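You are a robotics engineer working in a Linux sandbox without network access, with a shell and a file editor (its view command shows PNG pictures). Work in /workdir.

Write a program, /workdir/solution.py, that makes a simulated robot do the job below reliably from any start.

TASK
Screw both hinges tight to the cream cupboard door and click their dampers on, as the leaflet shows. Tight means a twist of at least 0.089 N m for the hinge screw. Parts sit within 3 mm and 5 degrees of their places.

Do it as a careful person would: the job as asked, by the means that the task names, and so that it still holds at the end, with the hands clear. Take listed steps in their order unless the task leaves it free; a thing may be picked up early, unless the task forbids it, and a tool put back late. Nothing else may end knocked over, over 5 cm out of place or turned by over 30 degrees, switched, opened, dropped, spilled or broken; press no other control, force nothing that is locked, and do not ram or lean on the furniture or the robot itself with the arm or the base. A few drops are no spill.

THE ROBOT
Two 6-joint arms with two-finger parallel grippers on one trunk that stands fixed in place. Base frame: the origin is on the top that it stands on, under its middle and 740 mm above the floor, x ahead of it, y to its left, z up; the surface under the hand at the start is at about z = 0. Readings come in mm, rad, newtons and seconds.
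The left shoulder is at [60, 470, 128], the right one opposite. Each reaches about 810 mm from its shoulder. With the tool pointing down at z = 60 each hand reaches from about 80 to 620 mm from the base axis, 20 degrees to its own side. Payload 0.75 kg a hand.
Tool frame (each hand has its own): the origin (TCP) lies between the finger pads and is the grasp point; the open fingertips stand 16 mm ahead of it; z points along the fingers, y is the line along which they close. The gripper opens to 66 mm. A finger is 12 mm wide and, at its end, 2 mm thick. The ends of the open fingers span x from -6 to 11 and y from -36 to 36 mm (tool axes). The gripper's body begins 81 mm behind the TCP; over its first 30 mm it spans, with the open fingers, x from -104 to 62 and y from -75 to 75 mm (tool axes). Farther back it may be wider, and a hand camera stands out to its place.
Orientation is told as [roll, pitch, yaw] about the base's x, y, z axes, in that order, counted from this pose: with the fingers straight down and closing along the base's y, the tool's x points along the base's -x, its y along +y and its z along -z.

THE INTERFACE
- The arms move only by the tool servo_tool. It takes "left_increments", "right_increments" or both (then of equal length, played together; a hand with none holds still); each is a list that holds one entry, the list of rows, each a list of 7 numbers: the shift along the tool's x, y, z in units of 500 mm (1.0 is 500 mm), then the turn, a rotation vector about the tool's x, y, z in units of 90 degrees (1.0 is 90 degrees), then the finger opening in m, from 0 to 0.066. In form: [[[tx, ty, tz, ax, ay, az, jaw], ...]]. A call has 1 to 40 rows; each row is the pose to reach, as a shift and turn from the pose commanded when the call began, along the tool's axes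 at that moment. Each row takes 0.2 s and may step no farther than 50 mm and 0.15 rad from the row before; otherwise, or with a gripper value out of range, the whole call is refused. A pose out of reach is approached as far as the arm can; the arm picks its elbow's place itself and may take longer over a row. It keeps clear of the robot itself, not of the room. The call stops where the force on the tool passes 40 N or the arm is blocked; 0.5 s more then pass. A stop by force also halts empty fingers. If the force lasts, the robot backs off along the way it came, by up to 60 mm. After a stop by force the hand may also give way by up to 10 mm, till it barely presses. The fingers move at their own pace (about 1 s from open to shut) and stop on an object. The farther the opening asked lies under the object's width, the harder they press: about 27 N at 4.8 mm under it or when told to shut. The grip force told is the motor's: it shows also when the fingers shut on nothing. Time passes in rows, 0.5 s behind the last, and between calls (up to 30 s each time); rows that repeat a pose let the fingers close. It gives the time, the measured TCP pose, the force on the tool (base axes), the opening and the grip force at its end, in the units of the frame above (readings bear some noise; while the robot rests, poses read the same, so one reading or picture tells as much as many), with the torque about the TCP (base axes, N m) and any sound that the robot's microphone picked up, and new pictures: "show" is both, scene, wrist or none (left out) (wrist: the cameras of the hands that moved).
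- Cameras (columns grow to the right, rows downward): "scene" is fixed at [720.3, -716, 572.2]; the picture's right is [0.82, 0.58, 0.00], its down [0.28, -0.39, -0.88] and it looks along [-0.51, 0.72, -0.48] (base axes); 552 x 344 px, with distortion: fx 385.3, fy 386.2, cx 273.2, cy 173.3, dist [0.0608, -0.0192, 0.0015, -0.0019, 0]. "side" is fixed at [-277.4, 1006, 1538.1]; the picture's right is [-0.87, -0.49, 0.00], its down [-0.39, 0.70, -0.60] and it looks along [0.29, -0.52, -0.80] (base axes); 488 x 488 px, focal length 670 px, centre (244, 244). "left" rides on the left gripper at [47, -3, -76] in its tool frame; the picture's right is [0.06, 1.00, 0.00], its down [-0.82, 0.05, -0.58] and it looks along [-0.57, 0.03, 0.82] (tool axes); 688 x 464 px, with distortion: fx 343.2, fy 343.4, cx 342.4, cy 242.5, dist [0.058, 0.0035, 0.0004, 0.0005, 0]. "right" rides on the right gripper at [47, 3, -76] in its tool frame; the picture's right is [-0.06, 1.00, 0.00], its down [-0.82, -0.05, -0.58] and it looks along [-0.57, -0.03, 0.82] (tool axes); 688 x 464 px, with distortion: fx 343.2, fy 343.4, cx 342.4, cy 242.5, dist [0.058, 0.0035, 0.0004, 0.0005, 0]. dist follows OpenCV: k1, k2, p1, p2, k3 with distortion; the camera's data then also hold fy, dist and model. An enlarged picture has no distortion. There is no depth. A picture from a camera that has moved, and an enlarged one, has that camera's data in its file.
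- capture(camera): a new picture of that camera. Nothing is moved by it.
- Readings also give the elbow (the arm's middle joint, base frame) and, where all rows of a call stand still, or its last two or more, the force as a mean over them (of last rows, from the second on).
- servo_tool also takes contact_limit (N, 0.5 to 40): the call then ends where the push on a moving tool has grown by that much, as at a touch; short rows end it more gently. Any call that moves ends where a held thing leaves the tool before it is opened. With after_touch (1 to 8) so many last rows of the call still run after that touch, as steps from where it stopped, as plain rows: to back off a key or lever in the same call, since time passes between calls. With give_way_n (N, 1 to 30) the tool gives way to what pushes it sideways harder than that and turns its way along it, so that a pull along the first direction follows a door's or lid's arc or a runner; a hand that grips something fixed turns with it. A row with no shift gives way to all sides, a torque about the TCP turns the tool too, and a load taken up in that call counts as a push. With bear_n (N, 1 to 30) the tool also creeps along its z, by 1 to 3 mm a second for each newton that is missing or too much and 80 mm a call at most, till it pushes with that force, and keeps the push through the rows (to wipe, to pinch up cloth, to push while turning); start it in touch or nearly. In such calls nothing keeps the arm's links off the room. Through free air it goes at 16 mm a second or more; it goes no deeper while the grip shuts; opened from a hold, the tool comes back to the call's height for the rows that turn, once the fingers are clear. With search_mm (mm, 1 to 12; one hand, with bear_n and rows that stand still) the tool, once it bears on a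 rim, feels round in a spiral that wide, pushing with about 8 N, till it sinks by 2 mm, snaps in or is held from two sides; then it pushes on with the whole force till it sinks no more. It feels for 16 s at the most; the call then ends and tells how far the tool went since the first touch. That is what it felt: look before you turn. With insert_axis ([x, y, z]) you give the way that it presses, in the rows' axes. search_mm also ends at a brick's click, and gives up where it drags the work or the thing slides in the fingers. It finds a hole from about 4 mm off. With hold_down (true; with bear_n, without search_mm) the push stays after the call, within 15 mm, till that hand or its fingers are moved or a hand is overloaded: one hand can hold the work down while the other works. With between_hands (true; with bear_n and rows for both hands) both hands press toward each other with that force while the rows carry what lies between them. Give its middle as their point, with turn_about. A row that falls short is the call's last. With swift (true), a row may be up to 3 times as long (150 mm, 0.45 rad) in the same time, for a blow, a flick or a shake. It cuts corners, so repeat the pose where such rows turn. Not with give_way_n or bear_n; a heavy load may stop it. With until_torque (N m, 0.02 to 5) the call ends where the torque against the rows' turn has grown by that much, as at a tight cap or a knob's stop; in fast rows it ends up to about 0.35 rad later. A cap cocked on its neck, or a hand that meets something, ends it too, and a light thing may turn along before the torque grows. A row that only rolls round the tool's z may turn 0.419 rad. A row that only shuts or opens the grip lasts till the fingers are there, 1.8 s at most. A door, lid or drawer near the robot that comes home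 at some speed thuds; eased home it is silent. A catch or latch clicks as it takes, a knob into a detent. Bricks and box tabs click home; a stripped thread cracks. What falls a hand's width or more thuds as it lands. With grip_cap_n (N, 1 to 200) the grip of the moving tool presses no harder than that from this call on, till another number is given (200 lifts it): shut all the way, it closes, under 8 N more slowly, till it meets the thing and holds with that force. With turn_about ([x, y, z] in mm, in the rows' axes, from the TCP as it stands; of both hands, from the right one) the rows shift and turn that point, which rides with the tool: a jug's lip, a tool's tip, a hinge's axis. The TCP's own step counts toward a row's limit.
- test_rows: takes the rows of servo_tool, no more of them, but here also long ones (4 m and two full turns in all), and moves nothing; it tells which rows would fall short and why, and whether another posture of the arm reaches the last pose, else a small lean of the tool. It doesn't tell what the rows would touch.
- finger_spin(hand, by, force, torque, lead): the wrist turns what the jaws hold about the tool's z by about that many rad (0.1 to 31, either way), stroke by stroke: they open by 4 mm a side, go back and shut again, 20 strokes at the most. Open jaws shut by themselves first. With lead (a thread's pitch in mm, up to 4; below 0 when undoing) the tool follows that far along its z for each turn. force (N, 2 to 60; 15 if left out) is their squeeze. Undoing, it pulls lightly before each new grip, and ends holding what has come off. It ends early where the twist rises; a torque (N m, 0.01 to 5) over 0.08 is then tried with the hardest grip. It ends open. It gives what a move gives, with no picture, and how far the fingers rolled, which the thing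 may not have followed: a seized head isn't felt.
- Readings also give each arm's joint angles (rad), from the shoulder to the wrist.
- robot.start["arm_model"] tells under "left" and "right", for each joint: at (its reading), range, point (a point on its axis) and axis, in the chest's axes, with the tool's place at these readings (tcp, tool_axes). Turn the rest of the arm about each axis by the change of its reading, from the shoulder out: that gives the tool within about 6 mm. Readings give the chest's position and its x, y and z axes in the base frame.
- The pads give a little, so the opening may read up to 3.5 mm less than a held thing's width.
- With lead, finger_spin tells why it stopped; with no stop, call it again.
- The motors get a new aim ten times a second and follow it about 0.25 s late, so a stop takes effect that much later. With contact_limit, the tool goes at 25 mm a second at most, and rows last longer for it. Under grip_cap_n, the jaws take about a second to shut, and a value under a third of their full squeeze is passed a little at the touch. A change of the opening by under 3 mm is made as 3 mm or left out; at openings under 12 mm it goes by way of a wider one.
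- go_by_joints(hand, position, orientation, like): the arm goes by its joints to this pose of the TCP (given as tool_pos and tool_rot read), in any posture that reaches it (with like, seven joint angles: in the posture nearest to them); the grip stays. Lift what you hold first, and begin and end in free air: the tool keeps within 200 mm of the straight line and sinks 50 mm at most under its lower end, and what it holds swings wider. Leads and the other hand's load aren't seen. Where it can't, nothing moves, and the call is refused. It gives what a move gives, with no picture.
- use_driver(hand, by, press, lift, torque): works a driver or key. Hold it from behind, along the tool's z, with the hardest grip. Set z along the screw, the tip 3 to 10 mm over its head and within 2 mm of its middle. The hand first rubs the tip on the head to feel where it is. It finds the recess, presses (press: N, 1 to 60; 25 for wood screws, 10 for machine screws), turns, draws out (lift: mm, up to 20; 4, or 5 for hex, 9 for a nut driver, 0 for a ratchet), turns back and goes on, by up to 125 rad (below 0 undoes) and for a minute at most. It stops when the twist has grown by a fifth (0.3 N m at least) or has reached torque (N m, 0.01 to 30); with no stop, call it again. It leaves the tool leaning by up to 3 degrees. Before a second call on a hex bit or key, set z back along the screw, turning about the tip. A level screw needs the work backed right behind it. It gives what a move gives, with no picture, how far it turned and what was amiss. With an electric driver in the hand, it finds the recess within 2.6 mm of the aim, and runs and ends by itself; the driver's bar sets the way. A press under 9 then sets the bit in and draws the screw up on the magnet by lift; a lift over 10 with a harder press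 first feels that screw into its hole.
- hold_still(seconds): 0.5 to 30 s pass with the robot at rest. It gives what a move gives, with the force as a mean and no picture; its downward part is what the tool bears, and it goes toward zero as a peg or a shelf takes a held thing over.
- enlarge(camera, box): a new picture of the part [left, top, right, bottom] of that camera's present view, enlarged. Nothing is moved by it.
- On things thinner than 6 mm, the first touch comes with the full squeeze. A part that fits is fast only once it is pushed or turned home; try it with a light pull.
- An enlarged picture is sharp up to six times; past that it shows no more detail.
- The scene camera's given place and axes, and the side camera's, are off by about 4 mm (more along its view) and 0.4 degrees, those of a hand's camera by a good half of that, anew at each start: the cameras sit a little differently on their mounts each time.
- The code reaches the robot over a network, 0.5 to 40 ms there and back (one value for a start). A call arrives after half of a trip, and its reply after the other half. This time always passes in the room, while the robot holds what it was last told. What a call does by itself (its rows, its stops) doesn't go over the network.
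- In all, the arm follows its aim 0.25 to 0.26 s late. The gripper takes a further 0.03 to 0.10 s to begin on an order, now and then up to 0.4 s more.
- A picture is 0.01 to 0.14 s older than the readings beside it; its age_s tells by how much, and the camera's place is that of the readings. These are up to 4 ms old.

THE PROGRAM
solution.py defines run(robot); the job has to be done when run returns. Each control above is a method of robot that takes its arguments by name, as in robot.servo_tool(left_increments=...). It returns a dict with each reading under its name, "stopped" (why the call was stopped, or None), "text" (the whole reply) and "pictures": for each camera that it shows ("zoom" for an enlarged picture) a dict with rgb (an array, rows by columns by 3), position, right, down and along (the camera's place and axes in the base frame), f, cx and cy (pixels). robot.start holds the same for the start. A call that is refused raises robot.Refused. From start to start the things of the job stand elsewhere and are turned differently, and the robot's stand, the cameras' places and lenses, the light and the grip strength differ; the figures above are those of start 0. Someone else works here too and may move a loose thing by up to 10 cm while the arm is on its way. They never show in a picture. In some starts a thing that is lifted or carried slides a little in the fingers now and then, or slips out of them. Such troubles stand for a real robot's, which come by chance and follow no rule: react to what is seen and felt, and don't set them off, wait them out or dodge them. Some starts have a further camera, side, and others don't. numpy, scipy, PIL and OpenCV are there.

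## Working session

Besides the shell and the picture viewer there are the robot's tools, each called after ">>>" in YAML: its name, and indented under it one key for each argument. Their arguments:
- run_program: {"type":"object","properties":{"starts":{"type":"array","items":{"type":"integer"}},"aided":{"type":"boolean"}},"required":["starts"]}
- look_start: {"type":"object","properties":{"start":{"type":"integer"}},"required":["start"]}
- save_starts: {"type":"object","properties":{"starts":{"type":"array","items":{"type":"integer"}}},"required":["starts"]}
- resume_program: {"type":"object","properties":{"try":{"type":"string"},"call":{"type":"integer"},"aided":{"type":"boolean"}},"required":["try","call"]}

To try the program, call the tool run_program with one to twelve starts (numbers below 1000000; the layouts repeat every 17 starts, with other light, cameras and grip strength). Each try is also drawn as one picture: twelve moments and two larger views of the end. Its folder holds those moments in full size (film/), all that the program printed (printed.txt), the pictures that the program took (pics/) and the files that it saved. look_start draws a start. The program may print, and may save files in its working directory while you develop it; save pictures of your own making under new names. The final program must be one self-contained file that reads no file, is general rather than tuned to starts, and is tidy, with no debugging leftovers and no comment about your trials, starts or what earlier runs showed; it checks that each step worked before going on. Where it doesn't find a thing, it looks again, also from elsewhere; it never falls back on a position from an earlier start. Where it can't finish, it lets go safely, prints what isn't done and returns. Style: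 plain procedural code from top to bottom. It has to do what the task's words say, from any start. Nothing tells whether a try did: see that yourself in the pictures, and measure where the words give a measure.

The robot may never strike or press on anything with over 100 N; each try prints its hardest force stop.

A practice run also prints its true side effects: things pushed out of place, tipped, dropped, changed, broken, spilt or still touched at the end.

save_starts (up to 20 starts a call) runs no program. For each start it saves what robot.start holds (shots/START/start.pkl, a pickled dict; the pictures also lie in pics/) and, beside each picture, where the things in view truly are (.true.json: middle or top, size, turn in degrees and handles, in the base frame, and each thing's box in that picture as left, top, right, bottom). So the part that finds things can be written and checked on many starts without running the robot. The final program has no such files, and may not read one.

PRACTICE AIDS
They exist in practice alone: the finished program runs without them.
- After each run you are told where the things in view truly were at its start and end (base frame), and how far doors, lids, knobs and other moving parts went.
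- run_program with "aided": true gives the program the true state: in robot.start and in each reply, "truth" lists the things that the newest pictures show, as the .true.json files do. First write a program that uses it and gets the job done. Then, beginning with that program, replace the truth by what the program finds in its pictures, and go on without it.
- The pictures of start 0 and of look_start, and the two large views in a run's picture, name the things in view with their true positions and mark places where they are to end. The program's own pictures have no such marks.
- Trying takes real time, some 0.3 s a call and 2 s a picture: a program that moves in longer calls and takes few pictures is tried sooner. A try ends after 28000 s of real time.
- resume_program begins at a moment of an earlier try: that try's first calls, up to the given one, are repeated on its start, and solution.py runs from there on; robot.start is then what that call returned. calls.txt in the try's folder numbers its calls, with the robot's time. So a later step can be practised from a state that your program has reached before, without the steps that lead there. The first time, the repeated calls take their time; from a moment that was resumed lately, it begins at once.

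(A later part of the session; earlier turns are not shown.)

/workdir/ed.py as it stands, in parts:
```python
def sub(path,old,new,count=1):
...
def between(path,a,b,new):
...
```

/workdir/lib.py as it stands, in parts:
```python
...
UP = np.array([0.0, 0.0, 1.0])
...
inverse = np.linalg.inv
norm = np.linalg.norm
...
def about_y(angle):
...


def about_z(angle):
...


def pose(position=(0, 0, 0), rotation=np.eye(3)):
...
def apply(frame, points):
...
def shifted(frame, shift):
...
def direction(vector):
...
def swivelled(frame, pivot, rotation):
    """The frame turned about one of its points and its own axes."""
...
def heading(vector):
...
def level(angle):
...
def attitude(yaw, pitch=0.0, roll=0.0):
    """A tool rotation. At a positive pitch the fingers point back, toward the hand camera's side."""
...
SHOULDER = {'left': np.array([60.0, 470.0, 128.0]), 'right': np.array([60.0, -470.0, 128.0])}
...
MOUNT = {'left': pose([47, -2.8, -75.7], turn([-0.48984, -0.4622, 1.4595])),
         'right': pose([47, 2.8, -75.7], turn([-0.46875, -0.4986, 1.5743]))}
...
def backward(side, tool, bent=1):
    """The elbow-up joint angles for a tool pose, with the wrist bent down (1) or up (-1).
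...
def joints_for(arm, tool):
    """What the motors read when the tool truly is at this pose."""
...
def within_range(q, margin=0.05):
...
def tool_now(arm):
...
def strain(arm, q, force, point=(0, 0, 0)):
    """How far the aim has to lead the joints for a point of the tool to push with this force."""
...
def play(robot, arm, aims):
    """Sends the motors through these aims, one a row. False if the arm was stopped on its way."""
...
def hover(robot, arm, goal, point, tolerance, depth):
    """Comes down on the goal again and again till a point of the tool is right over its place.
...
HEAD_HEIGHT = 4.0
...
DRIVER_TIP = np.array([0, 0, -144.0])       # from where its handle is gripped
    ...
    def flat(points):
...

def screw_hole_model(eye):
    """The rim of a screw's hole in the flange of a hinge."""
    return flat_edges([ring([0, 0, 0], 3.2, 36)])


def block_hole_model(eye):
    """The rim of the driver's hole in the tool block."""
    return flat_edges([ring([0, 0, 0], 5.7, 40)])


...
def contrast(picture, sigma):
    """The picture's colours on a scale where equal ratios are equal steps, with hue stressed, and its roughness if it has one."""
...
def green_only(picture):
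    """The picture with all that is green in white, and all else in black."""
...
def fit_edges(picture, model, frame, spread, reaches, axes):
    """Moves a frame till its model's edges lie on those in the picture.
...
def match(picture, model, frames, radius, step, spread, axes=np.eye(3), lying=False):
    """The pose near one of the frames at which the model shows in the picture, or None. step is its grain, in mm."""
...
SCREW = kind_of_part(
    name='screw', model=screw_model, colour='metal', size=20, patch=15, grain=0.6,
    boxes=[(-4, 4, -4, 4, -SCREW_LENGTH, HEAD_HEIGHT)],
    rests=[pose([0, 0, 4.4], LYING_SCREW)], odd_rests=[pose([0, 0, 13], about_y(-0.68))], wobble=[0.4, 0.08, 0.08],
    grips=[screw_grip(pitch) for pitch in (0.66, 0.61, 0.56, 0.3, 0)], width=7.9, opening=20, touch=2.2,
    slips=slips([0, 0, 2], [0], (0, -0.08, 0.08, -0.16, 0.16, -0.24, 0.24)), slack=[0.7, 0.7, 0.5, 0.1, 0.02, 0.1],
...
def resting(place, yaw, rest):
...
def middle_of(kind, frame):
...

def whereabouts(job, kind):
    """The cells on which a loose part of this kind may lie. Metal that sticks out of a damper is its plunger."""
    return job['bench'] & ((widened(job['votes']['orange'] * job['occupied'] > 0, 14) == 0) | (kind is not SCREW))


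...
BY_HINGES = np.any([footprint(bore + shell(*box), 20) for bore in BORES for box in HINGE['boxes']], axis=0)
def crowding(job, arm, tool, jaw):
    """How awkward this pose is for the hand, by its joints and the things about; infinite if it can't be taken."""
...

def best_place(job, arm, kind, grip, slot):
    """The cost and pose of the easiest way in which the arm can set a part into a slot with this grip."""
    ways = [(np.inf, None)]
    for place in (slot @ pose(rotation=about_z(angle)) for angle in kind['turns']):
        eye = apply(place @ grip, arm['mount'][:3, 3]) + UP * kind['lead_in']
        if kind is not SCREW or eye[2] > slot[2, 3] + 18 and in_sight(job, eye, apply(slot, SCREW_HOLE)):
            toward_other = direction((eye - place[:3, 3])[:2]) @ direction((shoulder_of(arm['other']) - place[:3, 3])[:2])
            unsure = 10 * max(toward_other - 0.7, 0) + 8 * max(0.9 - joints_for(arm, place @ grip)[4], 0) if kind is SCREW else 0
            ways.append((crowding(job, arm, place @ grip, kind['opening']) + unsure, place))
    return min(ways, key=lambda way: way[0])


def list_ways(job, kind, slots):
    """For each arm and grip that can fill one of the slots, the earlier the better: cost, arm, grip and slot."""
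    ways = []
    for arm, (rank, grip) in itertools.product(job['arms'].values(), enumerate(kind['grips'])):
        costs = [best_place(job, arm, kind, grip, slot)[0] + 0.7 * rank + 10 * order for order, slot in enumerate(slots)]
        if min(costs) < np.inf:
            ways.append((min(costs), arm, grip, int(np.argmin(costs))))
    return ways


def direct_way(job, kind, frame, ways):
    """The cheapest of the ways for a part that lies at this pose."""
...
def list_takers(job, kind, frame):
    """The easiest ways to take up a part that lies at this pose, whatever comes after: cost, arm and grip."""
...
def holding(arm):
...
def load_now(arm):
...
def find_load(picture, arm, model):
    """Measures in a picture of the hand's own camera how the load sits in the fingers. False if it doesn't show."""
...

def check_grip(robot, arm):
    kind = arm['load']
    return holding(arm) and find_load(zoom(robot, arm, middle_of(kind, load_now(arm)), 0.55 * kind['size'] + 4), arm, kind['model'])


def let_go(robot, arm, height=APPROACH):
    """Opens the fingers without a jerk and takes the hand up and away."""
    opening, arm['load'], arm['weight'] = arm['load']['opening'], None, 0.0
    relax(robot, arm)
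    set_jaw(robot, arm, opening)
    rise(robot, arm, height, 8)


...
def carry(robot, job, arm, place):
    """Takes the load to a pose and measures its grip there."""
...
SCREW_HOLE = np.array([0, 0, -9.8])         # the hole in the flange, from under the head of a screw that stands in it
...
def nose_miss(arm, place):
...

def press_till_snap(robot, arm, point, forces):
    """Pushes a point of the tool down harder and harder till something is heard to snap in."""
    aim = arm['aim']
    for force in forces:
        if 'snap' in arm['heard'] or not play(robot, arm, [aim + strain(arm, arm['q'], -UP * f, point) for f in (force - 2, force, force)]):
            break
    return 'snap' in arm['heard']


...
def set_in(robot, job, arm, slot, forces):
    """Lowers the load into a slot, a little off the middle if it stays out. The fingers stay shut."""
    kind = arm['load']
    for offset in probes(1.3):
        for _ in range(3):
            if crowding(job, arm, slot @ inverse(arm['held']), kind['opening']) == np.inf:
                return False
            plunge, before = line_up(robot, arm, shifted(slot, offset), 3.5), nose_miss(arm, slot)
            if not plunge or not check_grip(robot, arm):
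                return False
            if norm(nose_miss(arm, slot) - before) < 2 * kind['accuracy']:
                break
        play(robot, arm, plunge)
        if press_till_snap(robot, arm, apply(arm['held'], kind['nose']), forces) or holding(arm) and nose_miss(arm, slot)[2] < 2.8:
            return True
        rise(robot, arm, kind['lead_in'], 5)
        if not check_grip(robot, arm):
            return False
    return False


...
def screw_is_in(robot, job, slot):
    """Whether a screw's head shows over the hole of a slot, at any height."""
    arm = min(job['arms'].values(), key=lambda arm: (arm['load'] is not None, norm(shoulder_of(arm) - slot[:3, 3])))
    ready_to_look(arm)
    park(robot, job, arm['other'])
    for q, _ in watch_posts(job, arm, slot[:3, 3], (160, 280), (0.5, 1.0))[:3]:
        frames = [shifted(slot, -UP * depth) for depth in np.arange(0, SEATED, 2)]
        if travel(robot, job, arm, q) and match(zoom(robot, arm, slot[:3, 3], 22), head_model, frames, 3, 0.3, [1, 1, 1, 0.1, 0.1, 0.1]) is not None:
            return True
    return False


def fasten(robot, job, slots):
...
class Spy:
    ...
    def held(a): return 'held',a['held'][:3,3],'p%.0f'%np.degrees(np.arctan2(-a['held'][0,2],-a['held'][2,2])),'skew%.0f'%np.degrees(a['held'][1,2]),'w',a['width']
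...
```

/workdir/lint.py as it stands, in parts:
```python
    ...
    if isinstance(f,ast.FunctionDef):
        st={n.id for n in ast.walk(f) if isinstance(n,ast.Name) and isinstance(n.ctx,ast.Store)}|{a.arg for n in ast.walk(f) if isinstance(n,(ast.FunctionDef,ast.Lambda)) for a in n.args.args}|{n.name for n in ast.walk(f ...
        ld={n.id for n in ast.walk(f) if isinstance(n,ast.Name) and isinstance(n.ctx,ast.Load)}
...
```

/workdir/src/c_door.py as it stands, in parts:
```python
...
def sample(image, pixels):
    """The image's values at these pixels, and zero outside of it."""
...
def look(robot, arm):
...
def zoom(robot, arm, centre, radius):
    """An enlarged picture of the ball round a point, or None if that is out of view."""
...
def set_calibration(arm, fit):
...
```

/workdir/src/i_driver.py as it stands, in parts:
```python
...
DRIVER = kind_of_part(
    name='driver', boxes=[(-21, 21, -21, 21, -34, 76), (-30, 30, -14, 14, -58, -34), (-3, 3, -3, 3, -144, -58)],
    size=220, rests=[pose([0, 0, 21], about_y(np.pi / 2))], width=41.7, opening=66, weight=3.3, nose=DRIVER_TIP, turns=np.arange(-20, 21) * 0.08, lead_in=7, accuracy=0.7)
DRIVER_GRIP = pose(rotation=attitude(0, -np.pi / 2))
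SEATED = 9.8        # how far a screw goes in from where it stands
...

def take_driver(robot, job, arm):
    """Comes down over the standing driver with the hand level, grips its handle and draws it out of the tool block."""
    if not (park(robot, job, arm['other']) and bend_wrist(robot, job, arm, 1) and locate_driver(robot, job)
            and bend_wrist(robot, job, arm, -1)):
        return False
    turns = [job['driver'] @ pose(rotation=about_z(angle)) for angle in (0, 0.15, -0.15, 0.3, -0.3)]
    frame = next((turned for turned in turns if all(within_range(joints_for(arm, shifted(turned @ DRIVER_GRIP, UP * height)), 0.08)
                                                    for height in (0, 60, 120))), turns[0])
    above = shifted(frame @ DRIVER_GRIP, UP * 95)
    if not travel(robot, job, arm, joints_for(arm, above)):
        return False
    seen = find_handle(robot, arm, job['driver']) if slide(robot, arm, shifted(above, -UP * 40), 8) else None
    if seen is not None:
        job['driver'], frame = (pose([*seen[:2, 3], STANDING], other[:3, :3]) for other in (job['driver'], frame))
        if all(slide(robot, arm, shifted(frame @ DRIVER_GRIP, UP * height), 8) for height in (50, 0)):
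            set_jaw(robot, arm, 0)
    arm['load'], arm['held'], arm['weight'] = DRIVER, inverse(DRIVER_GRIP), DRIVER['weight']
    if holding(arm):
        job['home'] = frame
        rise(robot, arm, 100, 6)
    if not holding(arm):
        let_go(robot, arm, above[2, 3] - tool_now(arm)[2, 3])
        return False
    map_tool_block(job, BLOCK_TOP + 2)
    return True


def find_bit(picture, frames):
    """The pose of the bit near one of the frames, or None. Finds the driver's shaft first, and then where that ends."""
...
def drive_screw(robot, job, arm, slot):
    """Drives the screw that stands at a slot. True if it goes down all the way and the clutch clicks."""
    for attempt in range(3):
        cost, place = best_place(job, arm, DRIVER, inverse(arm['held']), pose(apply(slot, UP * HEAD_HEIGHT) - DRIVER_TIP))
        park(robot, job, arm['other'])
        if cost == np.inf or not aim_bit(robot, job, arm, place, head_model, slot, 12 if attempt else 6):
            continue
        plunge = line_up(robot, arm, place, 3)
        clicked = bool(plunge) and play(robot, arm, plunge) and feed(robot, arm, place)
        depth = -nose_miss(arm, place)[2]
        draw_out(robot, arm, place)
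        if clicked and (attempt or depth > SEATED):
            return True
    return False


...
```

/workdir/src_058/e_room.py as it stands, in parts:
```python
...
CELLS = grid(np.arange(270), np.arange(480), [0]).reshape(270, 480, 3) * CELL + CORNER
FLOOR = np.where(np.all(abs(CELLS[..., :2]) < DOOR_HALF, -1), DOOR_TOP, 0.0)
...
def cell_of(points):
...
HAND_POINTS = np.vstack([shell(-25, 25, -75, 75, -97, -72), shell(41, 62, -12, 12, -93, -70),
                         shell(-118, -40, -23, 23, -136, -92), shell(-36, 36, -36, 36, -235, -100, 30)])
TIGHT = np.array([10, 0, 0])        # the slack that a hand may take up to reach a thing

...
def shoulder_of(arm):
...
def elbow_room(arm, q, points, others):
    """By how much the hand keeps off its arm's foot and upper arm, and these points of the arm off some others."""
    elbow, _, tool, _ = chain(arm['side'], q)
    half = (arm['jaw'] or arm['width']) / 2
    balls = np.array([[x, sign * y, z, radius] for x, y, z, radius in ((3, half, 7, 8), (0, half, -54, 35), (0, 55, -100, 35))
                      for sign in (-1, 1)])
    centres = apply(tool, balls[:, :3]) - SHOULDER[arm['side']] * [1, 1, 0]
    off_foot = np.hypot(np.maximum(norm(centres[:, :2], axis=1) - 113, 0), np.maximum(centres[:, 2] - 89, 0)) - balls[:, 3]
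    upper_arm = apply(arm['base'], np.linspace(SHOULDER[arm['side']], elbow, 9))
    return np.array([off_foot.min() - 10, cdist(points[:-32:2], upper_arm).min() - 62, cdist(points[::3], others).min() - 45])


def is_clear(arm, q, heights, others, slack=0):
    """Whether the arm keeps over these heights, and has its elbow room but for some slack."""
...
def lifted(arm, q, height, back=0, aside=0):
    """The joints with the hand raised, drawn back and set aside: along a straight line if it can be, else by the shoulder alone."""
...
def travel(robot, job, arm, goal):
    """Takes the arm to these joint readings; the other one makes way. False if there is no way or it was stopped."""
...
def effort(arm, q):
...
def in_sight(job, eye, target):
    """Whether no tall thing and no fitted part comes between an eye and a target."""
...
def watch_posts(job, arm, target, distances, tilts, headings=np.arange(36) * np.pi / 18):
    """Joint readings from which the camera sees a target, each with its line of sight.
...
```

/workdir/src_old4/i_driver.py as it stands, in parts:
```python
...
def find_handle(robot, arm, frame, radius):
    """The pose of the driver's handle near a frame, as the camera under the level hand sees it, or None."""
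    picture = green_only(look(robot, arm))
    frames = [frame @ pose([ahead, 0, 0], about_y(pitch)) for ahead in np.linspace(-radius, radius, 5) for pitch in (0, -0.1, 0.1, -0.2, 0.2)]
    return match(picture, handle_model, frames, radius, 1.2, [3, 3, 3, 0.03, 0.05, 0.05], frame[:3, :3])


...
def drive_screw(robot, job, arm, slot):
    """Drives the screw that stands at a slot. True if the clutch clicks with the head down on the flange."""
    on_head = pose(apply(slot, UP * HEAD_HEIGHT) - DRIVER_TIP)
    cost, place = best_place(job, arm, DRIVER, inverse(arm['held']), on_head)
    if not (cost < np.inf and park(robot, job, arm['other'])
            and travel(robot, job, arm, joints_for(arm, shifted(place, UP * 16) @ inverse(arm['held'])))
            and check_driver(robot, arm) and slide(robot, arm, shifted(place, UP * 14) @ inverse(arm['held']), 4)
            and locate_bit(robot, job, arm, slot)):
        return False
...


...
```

```bash
cd /workdir && for f in src/[a-z]_*.py; do awk -v f=${f:4:1} 'length>120{print f":"FNR":"$0}' $f; done
```

```text
b:13:    arms = {side: dict(side=side, base=np.eye(4), offset=np.zeros(6), mount=MOUNT[side], fit=np.zeros(18), views=[], creams=[],
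b:14:                       drag=np.zeros((2, 6)), jaw=66.0, load=None, weight=0.0, heard='', failures=[]) for side in SHOULDER}
c:18:    matrix = np.array([[picture['f'], 0, picture['cx']], [0, picture.get('fy', picture['f']), picture['cy']], [0, 0, 1]])
c:198:        usable = (sample(picture['free'], seen) > 0.9) & (on_bore | (reach > 8) | (side_face < 0.5) | (side_face > reach + 2))
c:199:        good = usable & (strength > 0.08 * cream) & (abs(offset) < reach) & (on_bore | (beyond[:, 0] > 1.15 * beyond[:, 2]))
c:237:    fit = least_squares(errors, arm['fit'], loss='soft_l1' if len(arm['views']) < 8 else 'cauchy', f_scale=2.0, max_nfev=10, ftol=1e-3)
d:66:        clear = [all(cv2.pointPolygonTest(other, tuple(p.tolist()), True) < -1 for other in others) for p in flat(points)]
d:158:    """The picture's colours on a scale where equal ratios are equal steps, with hue stressed, and its roughness if it has one."""
d:165:    """Adds a map of what is not smooth in the picture. A thread at this place shows whole in it, whatever it mirrors."""
d:226:    image = cv2.resize(contrast(picture, max(0.6, 0.6 * shrink)), None, fx=1 / shrink, fy=1 / shrink, interpolation=cv2.INTER_AREA)
d:290:    """The pose of a rod that shows at a frame in one picture, moved along the lines of sight till it lines up in another too."""
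e:57:    return apply(arm['base'], np.vstack([apply(tool, np.vstack([HAND_POINTS] + fingers + load)), forearm.reshape(-1, 3)]))
e:68:    balls = np.array([[x, sign * y, z, radius] for x, y, z, radius in ((3, half, 7, 8), (0, half, -54, 35), (0, 55, -100, 35))
e:71:    off_foot = np.hypot(np.maximum(norm(centres[:, :2], axis=1) - 113, 0), np.maximum(centres[:, 2] - 89, 0)) - balls[:, 3]
e:73:    return np.array([off_foot.min() - 10, cdist(points[:-32:2], upper_arm).min() - 62, cdist(points[::3], others).min() - 45])
e:87:    """The joints with the hand raised, drawn back and set aside: along a straight line if it can be, else by the shoulder alone."""
e:111:                ups += [up for up in (lifted(arm, q, height, back, aside) for height in (0, 15, 30, 55, 90, 140, 200, 280))
e:193:        if (within_range(q, 0.1) and in_sight(job, target - sight * distance, target) and is_clear(arm, q, job['roomy'], others)
f:56:    return backward(arm['side'], pose(shoulder * [1, 1, 0] + level(waist) * 410 + UP * 330, attitude(0.8 * waist, -0.05)))
f:109:        seen = (sample(picture['free'], pixels) > 0.9) & (depth > 40) & (norm((CELLS - eye)[..., :2], axis=-1) < 1.3 * eye[2])
f:200:            frame = match(green_only(look(robot, arm)), handle_model, frames, 110, 2.0, [8, 8, 0.3, 0, 0, 0.15], lying=True)
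g:29:# For each kind: its shape and how it rests; the grain of its fit; its grips, the best first; its width in the fingers and
g:98:    """The pose of a part that the picture shows within a radius of a place, lying as usual or in an odd way, or None."""
g:100:        frames = [resting(place, yaw, rest) for yaw in np.arange(0, 2 * np.pi, 6 * kind['grain'] / kind['size']) for rest in rests]
g:114:        posts = watch_posts(job, arm, target, (near, near + 30), (0, 0.3)) or watch_posts(job, arm, target, (near, near + 90), (0, 0.7))
h:22:    return (0.01 * np.maximum(depths[finger_ends], 0).sum() + 0.02 * near_misses.sum() + 20 * np.maximum(0.3 - limits, 0).sum()
h:23:            + 0.4 * max(4 - room[0], 0) + 0.3 * abs(q[3]) + sum(6 * np.exp(-(norm(q - failure) / 0.25) ** 2) for failure in arm['failures']))
h:32:            toward_other = direction((eye - place[:3, 3])[:2]) @ direction((shoulder_of(arm['other']) - place[:3, 3])[:2])
h:33:            unsure = 10 * max(toward_other - 0.7, 0) + 8 * max(0.9 - joints_for(arm, place @ grip)[4], 0) if kind is SCREW else 0
h:42:        costs = [best_place(job, arm, kind, grip, slot)[0] + 0.7 * rank + 10 * order for order, slot in enumerate(slots)]
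h:50:    ways = [(cost + crowding(job, arm, frame @ grip, kind['opening']), arm, grip, slot) for cost, arm, grip, slot in ways]
h:55:    """Cost, arm, grip and a free spot where one of the takers can lay the part down so that it can be fitted from there."""
h:64:        cost = (direct_way(job, kind, spot, ways)[0] if ways is not None else 0) + norm((spot - frame)[:3, 3]) / 100 + FLOOR[cell_of(place)] / 4
h:82:             for rank, hold in enumerate(kind['grips']) for skew in (0, 0.55, -0.55, 0.8, -0.8) for reverse in (0, np.pi)]
h:83:    takers = [(crowding(job, arm, frame @ hold, kind['opening']) + cost, arm, hold) for arm in job['arms'].values() for cost, hold in holds]
h:112:    found = match(picture, model, [frame @ slip for slip in kind['slips']], 6, 0.5 * kind['grain'], kind['slack'], tool_now(arm)[:3, :3])
h:120:    return holding(arm) and find_load(zoom(robot, arm, middle_of(kind, load_now(arm)), 0.55 * kind['size'] + 4), arm, kind['model'])
h:140:    frames = [swivelled(pose(), middle, about_z(step * 6 * kind['grain'] / kind['size'])) @ frame for step in range(-4, 5)]
h:147:    plunge = hover(robot, arm, shifted(frame @ grip, UP * above), [0, 0, 12], 0.4 + kind['accuracy'], above + kind['touch'])
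h:163:    return holding(arm) and travel(robot, job, arm, joints_for(arm, place @ inverse(arm['held']))) and check_grip(robot, arm)
h:167:    """A pose on the bench for the load: lying so that it can be fitted from there, else lying in any way, else just as it is held."""
h:207:    """Holds the load's nose right over where it is at this place. Gives the aims that take it that much deeper, or None."""
h:221:        if 'snap' in arm['heard'] or not play(robot, arm, [aim + strain(arm, arm['q'], -UP * f, point) for f in (force - 2, force, force)]):
h:229:    return place if cost < np.inf and carry(robot, job, arm, shifted(place, UP * (16 + arm['load']['lead_in']))) else None
h:245:        if press_till_snap(robot, arm, apply(arm['held'], kind['nose']), forces) or holding(arm) and nose_miss(arm, slot)[2] < 2.8:
h:276:    posts = watch_posts(job, watcher, target, (160, 280), (0.7, 1.2), first + np.outer([-1, 1], np.arange(0.7, 2.5, 0.1)).ravel())
h:277:    posts.sort(key=lambda post: 0.02 * effort(watcher, post[0]) + 0.5 * abs(post[1][2]) - abs(np.sin(heading(post[1]) - first)))
h:282:    """Measures the held screw against its hole in the pictures of both hands. Gives the hand that fails to show them, or None."""
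h:302:        if misses > 2 or not holding(arm) or crowding(job, arm, place @ inverse(arm['held']), SCREW['opening']) == np.inf:
h:311:        if blind is None and norm(nose_miss(arm, place)[:2]) < 0.45 + 0.05 * attempt and load_now(arm)[2, 2] > np.cos(0.1):
h:347:    """Presses the held damper onto its hinge, with the fingertips if the grip can't push hard enough. True if it snaps in."""
h:409:        takers = [] if frame is None or not BY_HINGES[cell_of(middle_of(kind, frame))] else list_takers(job, kind, frame)
i:5:    size=220, rests=[pose([0, 0, 21], about_y(np.pi / 2))], width=41.7, opening=66, weight=3.3, nose=DRIVER_TIP, turns=np.arange(-20, 21) * 0.08, lead_in=7, accuracy=0.7)
i:27:    frame = next((turned for turned in turns if all(within_range(joints_for(arm, shifted(turned @ DRIVER_GRIP, UP * height)), 0.08)
i:58:    return fit_edges(picture, bit_model, ends[np.argmax(here - beyond)], np.repeat([1, 0.02], 3), [0.8, 0.5, 0.3], np.eye(3))[0]
i:62:    """The other hand's line of sight to the bit's tip, measured against a landmark: two points in the tool's frame, or None."""
i:67:    bit = find_bit(picture, [frame @ pose(rotation=about_y(pitch)) @ pose(DRIVER_TIP) for pitch in np.arange(-4, 5) * 0.075])
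i:80:    """Has the other hand look at the bit and a landmark from two sides, and corrects how the driver sits in the fingers."""
i:106:    """Holds the driver a little over a place and measures its bit there. False if it can't get there or the bit doesn't show."""
i:150:        cost, place = best_place(job, arm, DRIVER, inverse(arm['held']), pose(apply(slot, UP * HEAD_HEIGHT) - DRIVER_TIP))
i:203:    """Fetches the driver, drives the screws that stand at these slots and puts it back. Gives the slots that aren't done."""
z:25:        if travel(robot, job, arm, q) and match(zoom(robot, arm, slot[:3, 3], 22), head_model, frames, 3, 0.3, [1, 1, 1, 0.1, 0.1, 0.1]) is not None:
z:31:    """Stands a screw in each slot and drives them all; one that falls out is stood up again. Gives the slots that aren't done."""
z:58:    counts = {'hinges to set in': missing, 'screws to tighten': len(loose) + 2 * missing, 'dampers to click on': len(dampers) + missing,
```

```bash
cd /workdir && cp -r src src_old8 && cat > e5.py <<'E'
from ed import *
def line(path,start,new,count=1):
    """replaces count lines, from the one that holds start"""
    L=open(path).read().split('\n'); I_=[i for i,l in enumerate(L) if start in l]; assert len(I_)==1,(path,start,I_)
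    L[I_[0]:I_[0]+count]=new.strip('\n').split('\n'); open(path,'w').write('\n'.join(L))
line(B,"    arms = {side: dict(side=side, base",'''
    arms = {side: dict(side=side, base=np.eye(4), offset=np.zeros(6), mount=MOUNT[side], fit=np.zeros(18),
                       views=[], creams=[], drag=np.zeros((2, 6)), jaw=66.0, load=None, weight=0.0, heard='',
                       failures=[]) for side in SHOULDER}
''',2)
line(C,"    matrix = np.array([[picture['f'], 0",'''
    fx, fy = picture['f'], picture.get('fy', picture['f'])
    matrix = np.array([[fx, 0, picture['cx']], [0, fy, picture['cy']], [0, 0, 1]])
''')
line(C,"        usable = (sample(picture['free'], seen)",'''
        distinct = on_bore | (reach > 8) | (side_face < 0.5) | (side_face > reach + 2)
        usable = distinct & (sample(picture['free'], seen) > 0.9)
        table_beyond = beyond[:, 0] > 1.15 * beyond[:, 2]
        good = usable & (strength > 0.08 * cream) & (abs(offset) < reach) & (on_bore | table_beyond)
''',2)
line(C,"    fit = least_squares(errors, arm['fit']",'''
    loss = 'soft_l1' if len(arm['views']) < 8 else 'cauchy'
    set_calibration(arm, least_squares(errors, arm['fit'], loss=loss, f_scale=2.0, max_nfev=10, ftol=1e-3).x)
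''',3)
line(D,"        clear = [all(cv2.pointPolygonTest",'''
        clear = [all(cv2.pointPolygonTest(other, tuple(point.tolist()), True) < -1 for other in others)
                 for point in flat(points)]
''')
line(D,"The picture's colours on a scale where",'''    """The picture's colours on a logarithmic scale with hue stressed, and its roughness if it has one."""''')
line(D,"Adds a map of what is not smooth",'''    """Adds a map of what is not smooth in the picture. A thread at this place shows whole in it, however it shines."""''')
line(D,"    image = cv2.resize(contrast(picture, max(0.6",'''
    image = contrast(picture, max(0.6, 0.6 * shrink))
    image = cv2.resize(image, None, fx=1 / shrink, fy=1 / shrink, interpolation=cv2.INTER_AREA)
''')
line(D,"The pose of a rod that shows at a frame",'''    """The pose of a rod that shows at a frame in one picture, moved along the lines of sight to fit a second one."""''')
line(R,"    return apply(arm['base'], np.vstack([apply(tool, np.vstack([HAND_POINTS]",'''
    hand = apply(tool, np.vstack([HAND_POINTS] + fingers + load))
    return apply(arm['base'], np.vstack([hand, forearm.reshape(-1, 3)]))
''')
line(R,"    balls = np.array([[x, sign * y",'''
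    balls = np.array([[3, half, 7, 8], [0, half, -54, 35], [0, 55, -100, 35]])      # centre and radius
    balls = np.vstack([balls, balls * [1, -1, 1, 1]])
    centres = apply(tool, balls[:, :3]) - SHOULDER[arm['side']] * [1, 1, 0]
    beside, above = norm(centres[:, :2], axis=1) - FOOT_RADIUS, centres[:, 2] - FOOT_HEIGHT
    off_foot = np.hypot(np.maximum(beside, 0), np.maximum(above, 0)) - balls[:, 3]
    upper_arm = apply(arm['base'], np.linspace(SHOULDER[arm['side']], elbow, 9))
    return np.array([off_foot.min(), cdist(points[:-32:2], upper_arm).min(), cdist(points[::3], others).min()]) - ROOM
''',6)
line(R,"TIGHT = np.array",'''
FOOT_RADIUS = 113.0
FOOT_HEIGHT = 89.0
ROOM = np.array([10, 62, 45])       # what a hand keeps off its arm's foot, off its upper arm's axis and off the other arm
TIGHT = np.array([10, 0, 0])        # how much of that it may give up to reach a thing
''')
sub(R,"# what a hand keeps off its arm's foot, off its upper arm's axis and off the other arm","# what a hand keeps off its arm's foot, its upper arm's axis and the other arm")
sub(R,'''"""By how much the hand keeps off its arm's foot and upper arm, and these points of the arm off some others."""''','''"""How much room the arm with these points has to spare toward its foot, its upper arm and some other points."""''')
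line(R,"The joints with the hand raised, drawn back",'''    """The joints with the hand raised, drawn back and set aside: in a straight line, else by the shoulder alone."""''')
line(R,"                ups += [up for up in (lifted",'''
                raised = [lifted(arm, q, height, back, aside) for height in (0, 15, 30, 55, 90, 140, 200, 280)]
                ups += [up for up in raised
''')
line(R,"        if (within_range(q, 0.1) and in_sight(job",'''
        if (within_range(q, 0.1) and in_sight(job, target - sight * distance, target)
                and is_clear(arm, q, job['roomy'], others)
''')
line(F,"    return backward(arm['side'], pose(shoulder * [1, 1, 0]",'''
    place = shoulder * [1, 1, 0] + level(waist) * 410 + UP * 330
    return backward(arm['side'], pose(place, attitude(0.8 * waist, -0.05)))
''')
line(F,"        seen = (sample(picture['free'], pixels) > 0.9) & (depth > 40)",'''
        steep = norm((CELLS - eye)[..., :2], axis=-1) < 1.3 * eye[2]
        seen = steep & (depth > 40) & (sample(picture['free'], pixels) > 0.9)
''')
line(F,"            frame = match(green_only(look(robot, arm))",'''
            picture = green_only(look(robot, arm))
            frame = match(picture, handle_model, frames, 110, 2.0, [8, 8, 0.3, 0, 0, 0.15], lying=True)
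''')
line(G,"# For each kind: its shape",'''
# For each kind: its shape and how it rests; the grain of its fit; its grips, the best first; its width in the fingers
# and their opening; how it may shift in them; how far over its place it is lined up, and how exactly.
''',2)
line(G,"The pose of a part that the picture shows within",'''    """The pose of a part that the picture shows within a radius of a place, lying as usual or oddly, or None."""
    yaws = np.arange(0, 2 * np.pi, yaw_step(kind))''')
line(G,"        frames = [resting(place, yaw, rest) for yaw in np.arange",'''        frames = [resting(place, yaw, rest) for yaw in yaws for rest in rests]''')
sub(G,"def whereabouts(",'''def yaw_step(kind):
    """How finely the ways are tried in which a lying part may be turned."""
    return 6 * kind['grain'] / kind['size']


def whereabouts(''')
line(G,"        posts = watch_posts(job, arm, target, (near, near + 30)",'''
        posts = (watch_posts(job, arm, target, (near, near + 30), (0, 0.3))
                 or watch_posts(job, arm, target, (near, near + 90), (0, 0.7)))
''')
line(H,"    return (0.01 * np.maximum(depths[finger_ends]",'''
    near_failures = sum(np.exp(-(norm(q - failure) / 0.25) ** 2) for failure in arm['failures'])
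    return (0.01 * np.maximum(depths[finger_ends], 0).sum() + 0.02 * near_misses.sum() + 0.4 * max(4 - room[0], 0)
            + 20 * np.maximum(0.3 - limits, 0).sum() + 0.3 * abs(q[3]) + 6 * near_failures)
''',2)
between(H,"def best_place","def list_ways",'''def screw_view_cost(job, arm, tool, slot):
    """How ill this pose suits lining a screw up. The hand has to see the hole, and leave the other one a side view."""
    eye, hole = apply(tool, arm['mount'][:3, 3]) + UP * SCREW['lead_in'], apply(slot, SCREW_HOLE)
    if eye[2] <= slot[2, 3] + 18 or not in_sight(job, eye, hole):
        return np.inf
    toward_other = direction((eye - hole)[:2]) @ direction((shoulder_of(arm['other']) - hole)[:2])
    return 10 * max(toward_other - 0.7, 0) + 8 * max(0.9 - joints_for(arm, tool)[4], 0)


def best_place(job, arm, kind, grip, slot):
    """The cost and pose of the easiest way in which the arm can set a part into a slot with this grip."""
    ways = [(np.inf, None)]
    for place in (slot @ pose(rotation=about_z(angle)) for angle in kind['turns']):
        cost = screw_view_cost(job, arm, place @ grip, slot) if kind is SCREW else 0
        if cost < np.inf:
            ways.append((cost + crowding(job, arm, place @ grip, kind['opening']), place))
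    return min(ways, key=lambda way: way[0])


''')
line(H,"        costs = [best_place(job, arm, kind, grip, slot)[0]",'''
        costs = [best_place(job, arm, kind, grip, slot)[0] + 10 * order for order, slot in enumerate(slots)]
        if min(costs) < np.inf:
            ways.append((min(costs) + 0.7 * rank, arm, grip, int(np.argmin(costs))))
''',3)
line(H,"    ways = [(cost + crowding(job, arm, frame @ grip",'''
    ways = [(cost + crowding(job, arm, frame @ grip, kind['opening']), arm, grip, slot)
            for cost, arm, grip, slot in ways]
''')
line(H,"Cost, arm, grip and a free spot where",'''    """Cost, arm, grip and a free spot where one of the takers can lay the part down, to be fitted in one of the ways.

    Without ways any spot will do.
    """''')
line(H,"        cost = (direct_way(job, kind, spot, ways)[0] if ways",'''
        cost = norm((spot - frame)[:3, 3]) / 100 + FLOOR[cell_of(place)] / 4
        if ways is not None:
            cost += direct_way(job, kind, spot, ways)[0]
''')
line(H,"             for rank, hold in enumerate(kind['grips']) for skew",'''
             for rank, hold in enumerate(kind['grips'])
             for skew in (0, 0.55, -0.55, 0.8, -0.8) for reverse in (0, np.pi)]
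    takers = [(crowding(job, arm, frame @ hold, kind['opening']) + cost, arm, hold)
              for arm in job['arms'].values() for cost, hold in holds]
''',2)
line(H,"    found = match(picture, model, [frame @ slip",'''
    frames = [frame @ slip for slip in kind['slips']]
    found = match(picture, model, frames, 6, 0.5 * kind['grain'], kind['slack'], tool_now(arm)[:3, :3])
''')
between(H,"def check_grip","def let_go",'''def check_grip(robot, arm):
    """Whether the load is still in the fingers and shows there; notes how it sits."""
    if not holding(arm):
        return False
    kind = arm['load']
    picture = zoom(robot, arm, middle_of(kind, load_now(arm)), 0.55 * kind['size'] + 4)
    return find_load(picture, arm, kind['model'])


''')
line(H,"    frames = [swivelled(pose(), middle, about_z(step * 6",'''    frames = [swivelled(pose(), middle, about_z(step * yaw_step(kind))) @ frame for step in range(-4, 5)]''')
line(H,"    plunge = hover(robot, arm, shifted(frame @ grip, UP * above)",'''
    goal = shifted(frame @ grip, UP * above)
    plunge = hover(robot, arm, goal, [0, 0, 12], 0.4 + kind['accuracy'], above + kind['touch'])
''')
line(H,"    return holding(arm) and travel(robot, job, arm, joints_for(arm, place",'''
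    goal = joints_for(arm, place @ inverse(arm['held']))
    return holding(arm) and travel(robot, job, arm, goal) and check_grip(robot, arm)
''')
line(H,"A pose on the bench for the load",'''    """A pose on the bench for the load: lying ready to be fitted, else lying in any way, else just as it is held."""''')
line(H,"Holds the load's nose right over where",'''    """Holds the load's nose right over its place. Gives the aims that take it a depth past that place, or None."""''')
line(H,"        if 'snap' in arm['heard'] or not play(robot, arm, [aim",'''
        aims = [aim + strain(arm, arm['q'], -UP * push, point) for push in (force - 2, force, force)]
        if 'snap' in arm['heard'] or not play(robot, arm, aims):
''')
line(H,"    return place if cost < np.inf and carry(robot",'''
    if cost < np.inf and carry(robot, job, arm, shifted(place, UP * (16 + arm['load']['lead_in']))):
        return place
    return None
''')
line(H,"        if press_till_snap(robot, arm, apply(arm['held'], kind['nose'])",'''
        snapped = press_till_snap(robot, arm, apply(arm['held'], kind['nose']), forces)
        if snapped or holding(arm) and nose_miss(arm, slot)[2] < 2.8:
''')
line(H,"    posts = watch_posts(job, watcher, target, (160, 280)",'''
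    headings = first + np.outer([-1, 1], np.arange(0.7, 2.5, 0.1)).ravel()
    posts = watch_posts(job, watcher, target, (160, 280), (0.7, 1.2), headings)
    posts.sort(key=lambda post: 0.02 * effort(watcher, post[0]) + 0.5 * abs(post[1][2])
               - abs(np.sin(heading(post[1]) - first)))
''',2)
line(H,"Measures the held screw against its hole",'''    """Measures the held screw against its hole with both hands' cameras. Gives the hand that can't see, or None."""''')
line(H,"        if misses > 2 or not holding(arm) or crowding",'''        if misses > 2 or not holding(arm) or not can_place(job, arm, place):''')
line(H,"            if crowding(job, arm, slot @ inverse(arm['held'])",'''            if not can_place(job, arm, slot):''')
sub(H,"def press_till_snap(",'''def can_place(job, arm, place):
    """Whether the hand can take its load to this pose, as that now sits in the fingers."""
    return crowding(job, arm, place @ inverse(arm['held']), arm['load']['opening']) < np.inf


def press_till_snap(''')
line(H,"        if blind is None and norm(nose_miss(arm, place)[:2])",'''
        upright = load_now(arm)[2, 2] > np.cos(0.1)
        if blind is None and upright and norm(nose_miss(arm, place)[:2]) < 0.45 + 0.05 * attempt:
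''')
line(H,"Presses the held damper onto its hinge",'''    """Presses the held damper onto its hinge, with the fingertips if the grip is too weak. True if it snaps in."""''')
line(H,"        takers = [] if frame is None or not BY_HINGES",'''
        in_the_way = frame is not None and BY_HINGES[cell_of(middle_of(kind, frame))]
        takers = list_takers(job, kind, frame) if in_the_way else []
''')
line(I,"    size=220, rests=[pose([0, 0, 21]",'''
    size=220, rests=[pose([0, 0, 21], about_y(np.pi / 2))], width=41.7, opening=66, weight=3.3,
    nose=DRIVER_TIP, turns=np.arange(-20, 21) * 0.08, lead_in=7, accuracy=0.7)
''')
line(I,"    turns = [job['driver'] @ pose(rotation=about_z(angle))",'''    frame = reachable_turn(arm, job['driver'])''',3)
sub(I,"def take_driver(",'''def reachable_turn(arm, frame):
    """The standing driver's pose, turned as little as it takes for the level hand to lift it."""
    for angle in (0, 0.15, -0.15, 0.3, -0.3):
        turned = frame @ pose(rotation=about_z(angle))
        tools = [shifted(turned @ DRIVER_GRIP, UP * height) for height in (0, 60, 120)]
        if all(within_range(joints_for(arm, tool), 0.08) for tool in tools):
            return turned
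    return frame


def take_driver(''')
line(I,"    return fit_edges(picture, bit_model",'''
    end = ends[np.argmax(here - beyond)]
    return fit_edges(picture, bit_model, end, np.repeat([1, 0.02], 3), [0.8, 0.5, 0.3], np.eye(3))[0]
''')
line(I,"The other hand's line of sight to the bit's tip",'''    """The other hand's line of sight to the bit's tip, taken against a landmark: two points in tool axes, or None."""''')
line(I,"    bit = find_bit(picture, [frame @ pose",'''
    pitches = np.arange(-4, 5) * 0.075
    bit = find_bit(picture, [frame @ pose(rotation=about_y(pitch)) @ pose(DRIVER_TIP) for pitch in pitches])
''')
line(I,"Has the other hand look at the bit",'''    """Has the other hand look at the bit and a landmark from two sides, and notes how the driver sits in the grip."""''')
line(I,"Holds the driver a little over a place",'''    """Holds the driver a little over a place and measures its bit there. False if either can't be done."""''')
line(I,"    for attempt in range(3):",'''
    on_head = pose(apply(slot, UP * HEAD_HEIGHT) - DRIVER_TIP)
    for attempt in range(3):
        cost, place = best_place(job, arm, DRIVER, inverse(arm['held']), on_head)
''',2)
line(I,"Fetches the driver, drives the screws",'''    """Fetches the driver, drives the screws that stand at these slots and puts it back. Gives the slots not done."""''')
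between(Z,"    for q, _ in watch_posts(job, arm, slot","    return False",'''    frames = [shifted(slot, -UP * depth) for depth in np.arange(0, SEATED, 2)]
    for q, _ in watch_posts(job, arm, slot[:3, 3], (160, 280), (0.5, 1.0))[:3]:
        picture = zoom(robot, arm, slot[:3, 3], 22) if travel(robot, job, arm, q) else None
        if match(picture, head_model, frames, 3, 0.3, [1, 1, 1, 0.1, 0.1, 0.1]) is not None:
            return True
''')
line(Z,"Stands a screw in each slot and drives",'''    """Stands a screw in each slot and drives them; one that falls out is stood up again. Gives the slots not done."""''')
line(Z,"    counts = {'hinges to set in'",'''
    counts = {'hinges to set in': missing, 'screws to tighten': len(loose) + 2 * missing,
              'dampers to click on': len(dampers) + missing, 'drivers to put back': int(job['home'] is not None)}
''',2)
sub(D,"def screw_hole_model(eye):","def screw_hole_model(_eye):"); sub(D,"def block_hole_model(eye):","def block_hole_model(_eye):")
import glob
for f in glob.glob('src/[a-z]_*.py'):
    s=open(f).read().strip('\n'); open(f,'w').write(s+('\n' if f==Z else '\n\n\n'))
E
python3 e5.py && sed -i "s/{a.arg for n in ast.walk(f) if isinstance(n,(ast.FunctionDef,ast.Lambda)) for a in n.args.args}/{n.arg for n in ast.walk(f) if isinstance(n,ast.arg)}/" lint.py && python3 lint.py 120 v && sh build.sh && diff <(cat src_old8/[a-z]_*.py) <(cat src/[a-z]_*.py) | grep -c '^[<>]'; sed -n '/^def route/,/^def travel/p' src/e_room.py; sed -n '/^def calibrate(/,/^def find_door/p' src/c_door.py;  sed -n '/^def take_driver/,/^def find_bit/p;/^def drive_screw(/,/^def return_driver/p' src/i_driver.py
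```

```text
unused top ['run']
twice set()
unused in screw_hole_model {'_eye'}
unused in block_hole_model {'_eye'}
long 0
239
def route(job, arm, goal, heights):
    """The stops of a low way over these heights to the goal's joint readings, or None."""
    others = other_points(arm)

    def open_leg(start, end, ground=heights, slack=0):
        count = int(abs(end - start).max() / 0.04) + 1
        steps = sorted(np.arange(count + 1) / count, key=lambda t: abs(t - 0.5))
        return all(is_clear(arm, start + (end - start) * t, ground, others, slack) for t in steps)

    def ways_up(q, enough):
        """The poses in the clear to which the hand can rise without coming much nearer to anything."""
        slack = np.maximum(-elbow_room(arm, q, body_points(arm, q), others), 0) + [3, 5, 12]
        ground = job['tall'] - 3 if is_clear(arm, q, job['tall'] - 3, others, slack) else FLOOR - 99
        ups = []
        for aside, back in itertools.product((0, 60, -60), (0, -50, 60, 140)):
            if len(ups) < enough:
                raised = [lifted(arm, q, height, back, aside) for height in (0, 15, 30, 55, 90, 140, 200, 280)]
                ups += [up for up in raised
                        if within_range(up, 0.0) and open_leg(up, up) and open_leg(q, up, ground, slack)]
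        return ups

    def link(ups, overs):
        """The stops from one of these poses to one of those: straight across, else with the arm drawn back."""
        for i, k in sorted(itertools.product(range(len(ups)), range(len(overs))), key=sum):
            if open_leg(ups[i], overs[k]):
                return [ups[i], overs[k]]
        drawn_back = [np.r_[q[0], PARKED[arm['bent']][1:]] for q in (arm['q'], (arm['q'] + goal) / 2, goal)]
        for via in (drawn_back[1:2], drawn_back[::2]):
            up = next((up for up in ups if open_leg(up, via[0])), None)
            over = next((over for over in overs if open_leg(via[-1], over)), None)
            if up is not None and over is not None and open_leg(via[0], via[-1]):
                return [up, *via, over]
        return None

    for enough in (3, 24) if is_clear(arm, goal, FLOOR - 9, others, TIGHT) else ():
        stops = link(ways_up(arm['q'], enough), ways_up(goal, enough))
        if stops:
            return [b for a, b in zip([arm['q']] + stops, stops + [goal]) if abs(b - a).max() > 1e-4]
    return None


def travel(robot, job, arm, goal):
def calibrate(arm):
    """Fits joint offsets, camera mount and the arm's place to all its views of the door."""
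    def errors(fit):
        set_calibration(arm, fit)
        return np.concatenate([fit] + [weights @ gap(tool_at(arm, q) @ arm['mount'], camera)
                                       for q, camera, weights in arm['views']])

    loss = 'soft_l1' if len(arm['views']) < 8 else 'cauchy'
    set_calibration(arm, least_squares(errors, arm['fit'], loss=loss, f_scale=2.0, max_nfev=10, ftol=1e-3).x)


def find_door(picture):
def take_driver(robot, job, arm):
    """Comes down over the standing driver with the hand level, grips its handle and draws it out of the tool block."""
    if not (park(robot, job, arm['other']) and bend_wrist(robot, job, arm, 1) and locate_driver(robot, job)
            and bend_wrist(robot, job, arm, -1)):
        return False
    frame = reachable_turn(arm, job['driver'])
    above = shifted(frame @ DRIVER_GRIP, UP * 95)
    if not travel(robot, job, arm, joints_for(arm, above)):
        return False
    seen = find_handle(robot, arm, job['driver']) if slide(robot, arm, shifted(above, -UP * 40), 8) else None
    if seen is not None:
        job['driver'], frame = (pose([*seen[:2, 3], STANDING], other[:3, :3]) for other in (job['driver'], frame))
        if all(slide(robot, arm, shifted(frame @ DRIVER_GRIP, UP * height), 8) for height in (50, 0)):
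            set_jaw(robot, arm, 0)
    arm['load'], arm['held'], arm['weight'] = DRIVER, inverse(DRIVER_GRIP), DRIVER['weight']
    if holding(arm):
        job['home'] = frame
        rise(robot, arm, 100, 6)
    if not holding(arm):
        let_go(robot, arm, above[2, 3] - tool_now(arm)[2, 3])
        return False
    map_tool_block(job, BLOCK_TOP + 2)
    return True


def find_bit(picture, frames):
def drive_screw(robot, job, arm, slot):
    """Drives the screw that stands at a slot. True if it goes down all the way and the clutch clicks."""
    on_head = pose(apply(slot, UP * HEAD_HEIGHT) - DRIVER_TIP)
    for attempt in range(3):
        cost, place = best_place(job, arm, DRIVER, inverse(arm['held']), on_head)
        park(robot, job, arm['other'])
        if cost == np.inf or not aim_bit(robot, job, arm, place, head_model, slot, 12 if attempt else 6):
            continue
        plunge = line_up(robot, arm, place, 3)
        clicked = bool(plunge) and play(robot, arm, plunge) and feed(robot, arm, place)
        depth = -nose_miss(arm, place)[2]
        draw_out(robot, arm, place)
        if clicked and (attempt or depth > SEATED):
            return True
    return False


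def return_driver(robot, job, arm):
```

```bash
cd /workdir && cat src/[a-z]_*.py > solution.py && python3 -c "import solution" && grep -n -i -E "truth|pickle|open\(|debug|trial|start [0-9]" solution.py; wc -l solution.py; cp solution.py final_v1.py; ls runs | sed 's/.*start//' | sort -n | uniq | tr '\n' ' '
```

```text
2273 solution.py
0 1 2 4 5 6 7 8 9 11 13 16 205 206 207 209 210 213 214 215 216 218 219 220 221 222 224 225 227 228 229 230 231 234 236 237 
```

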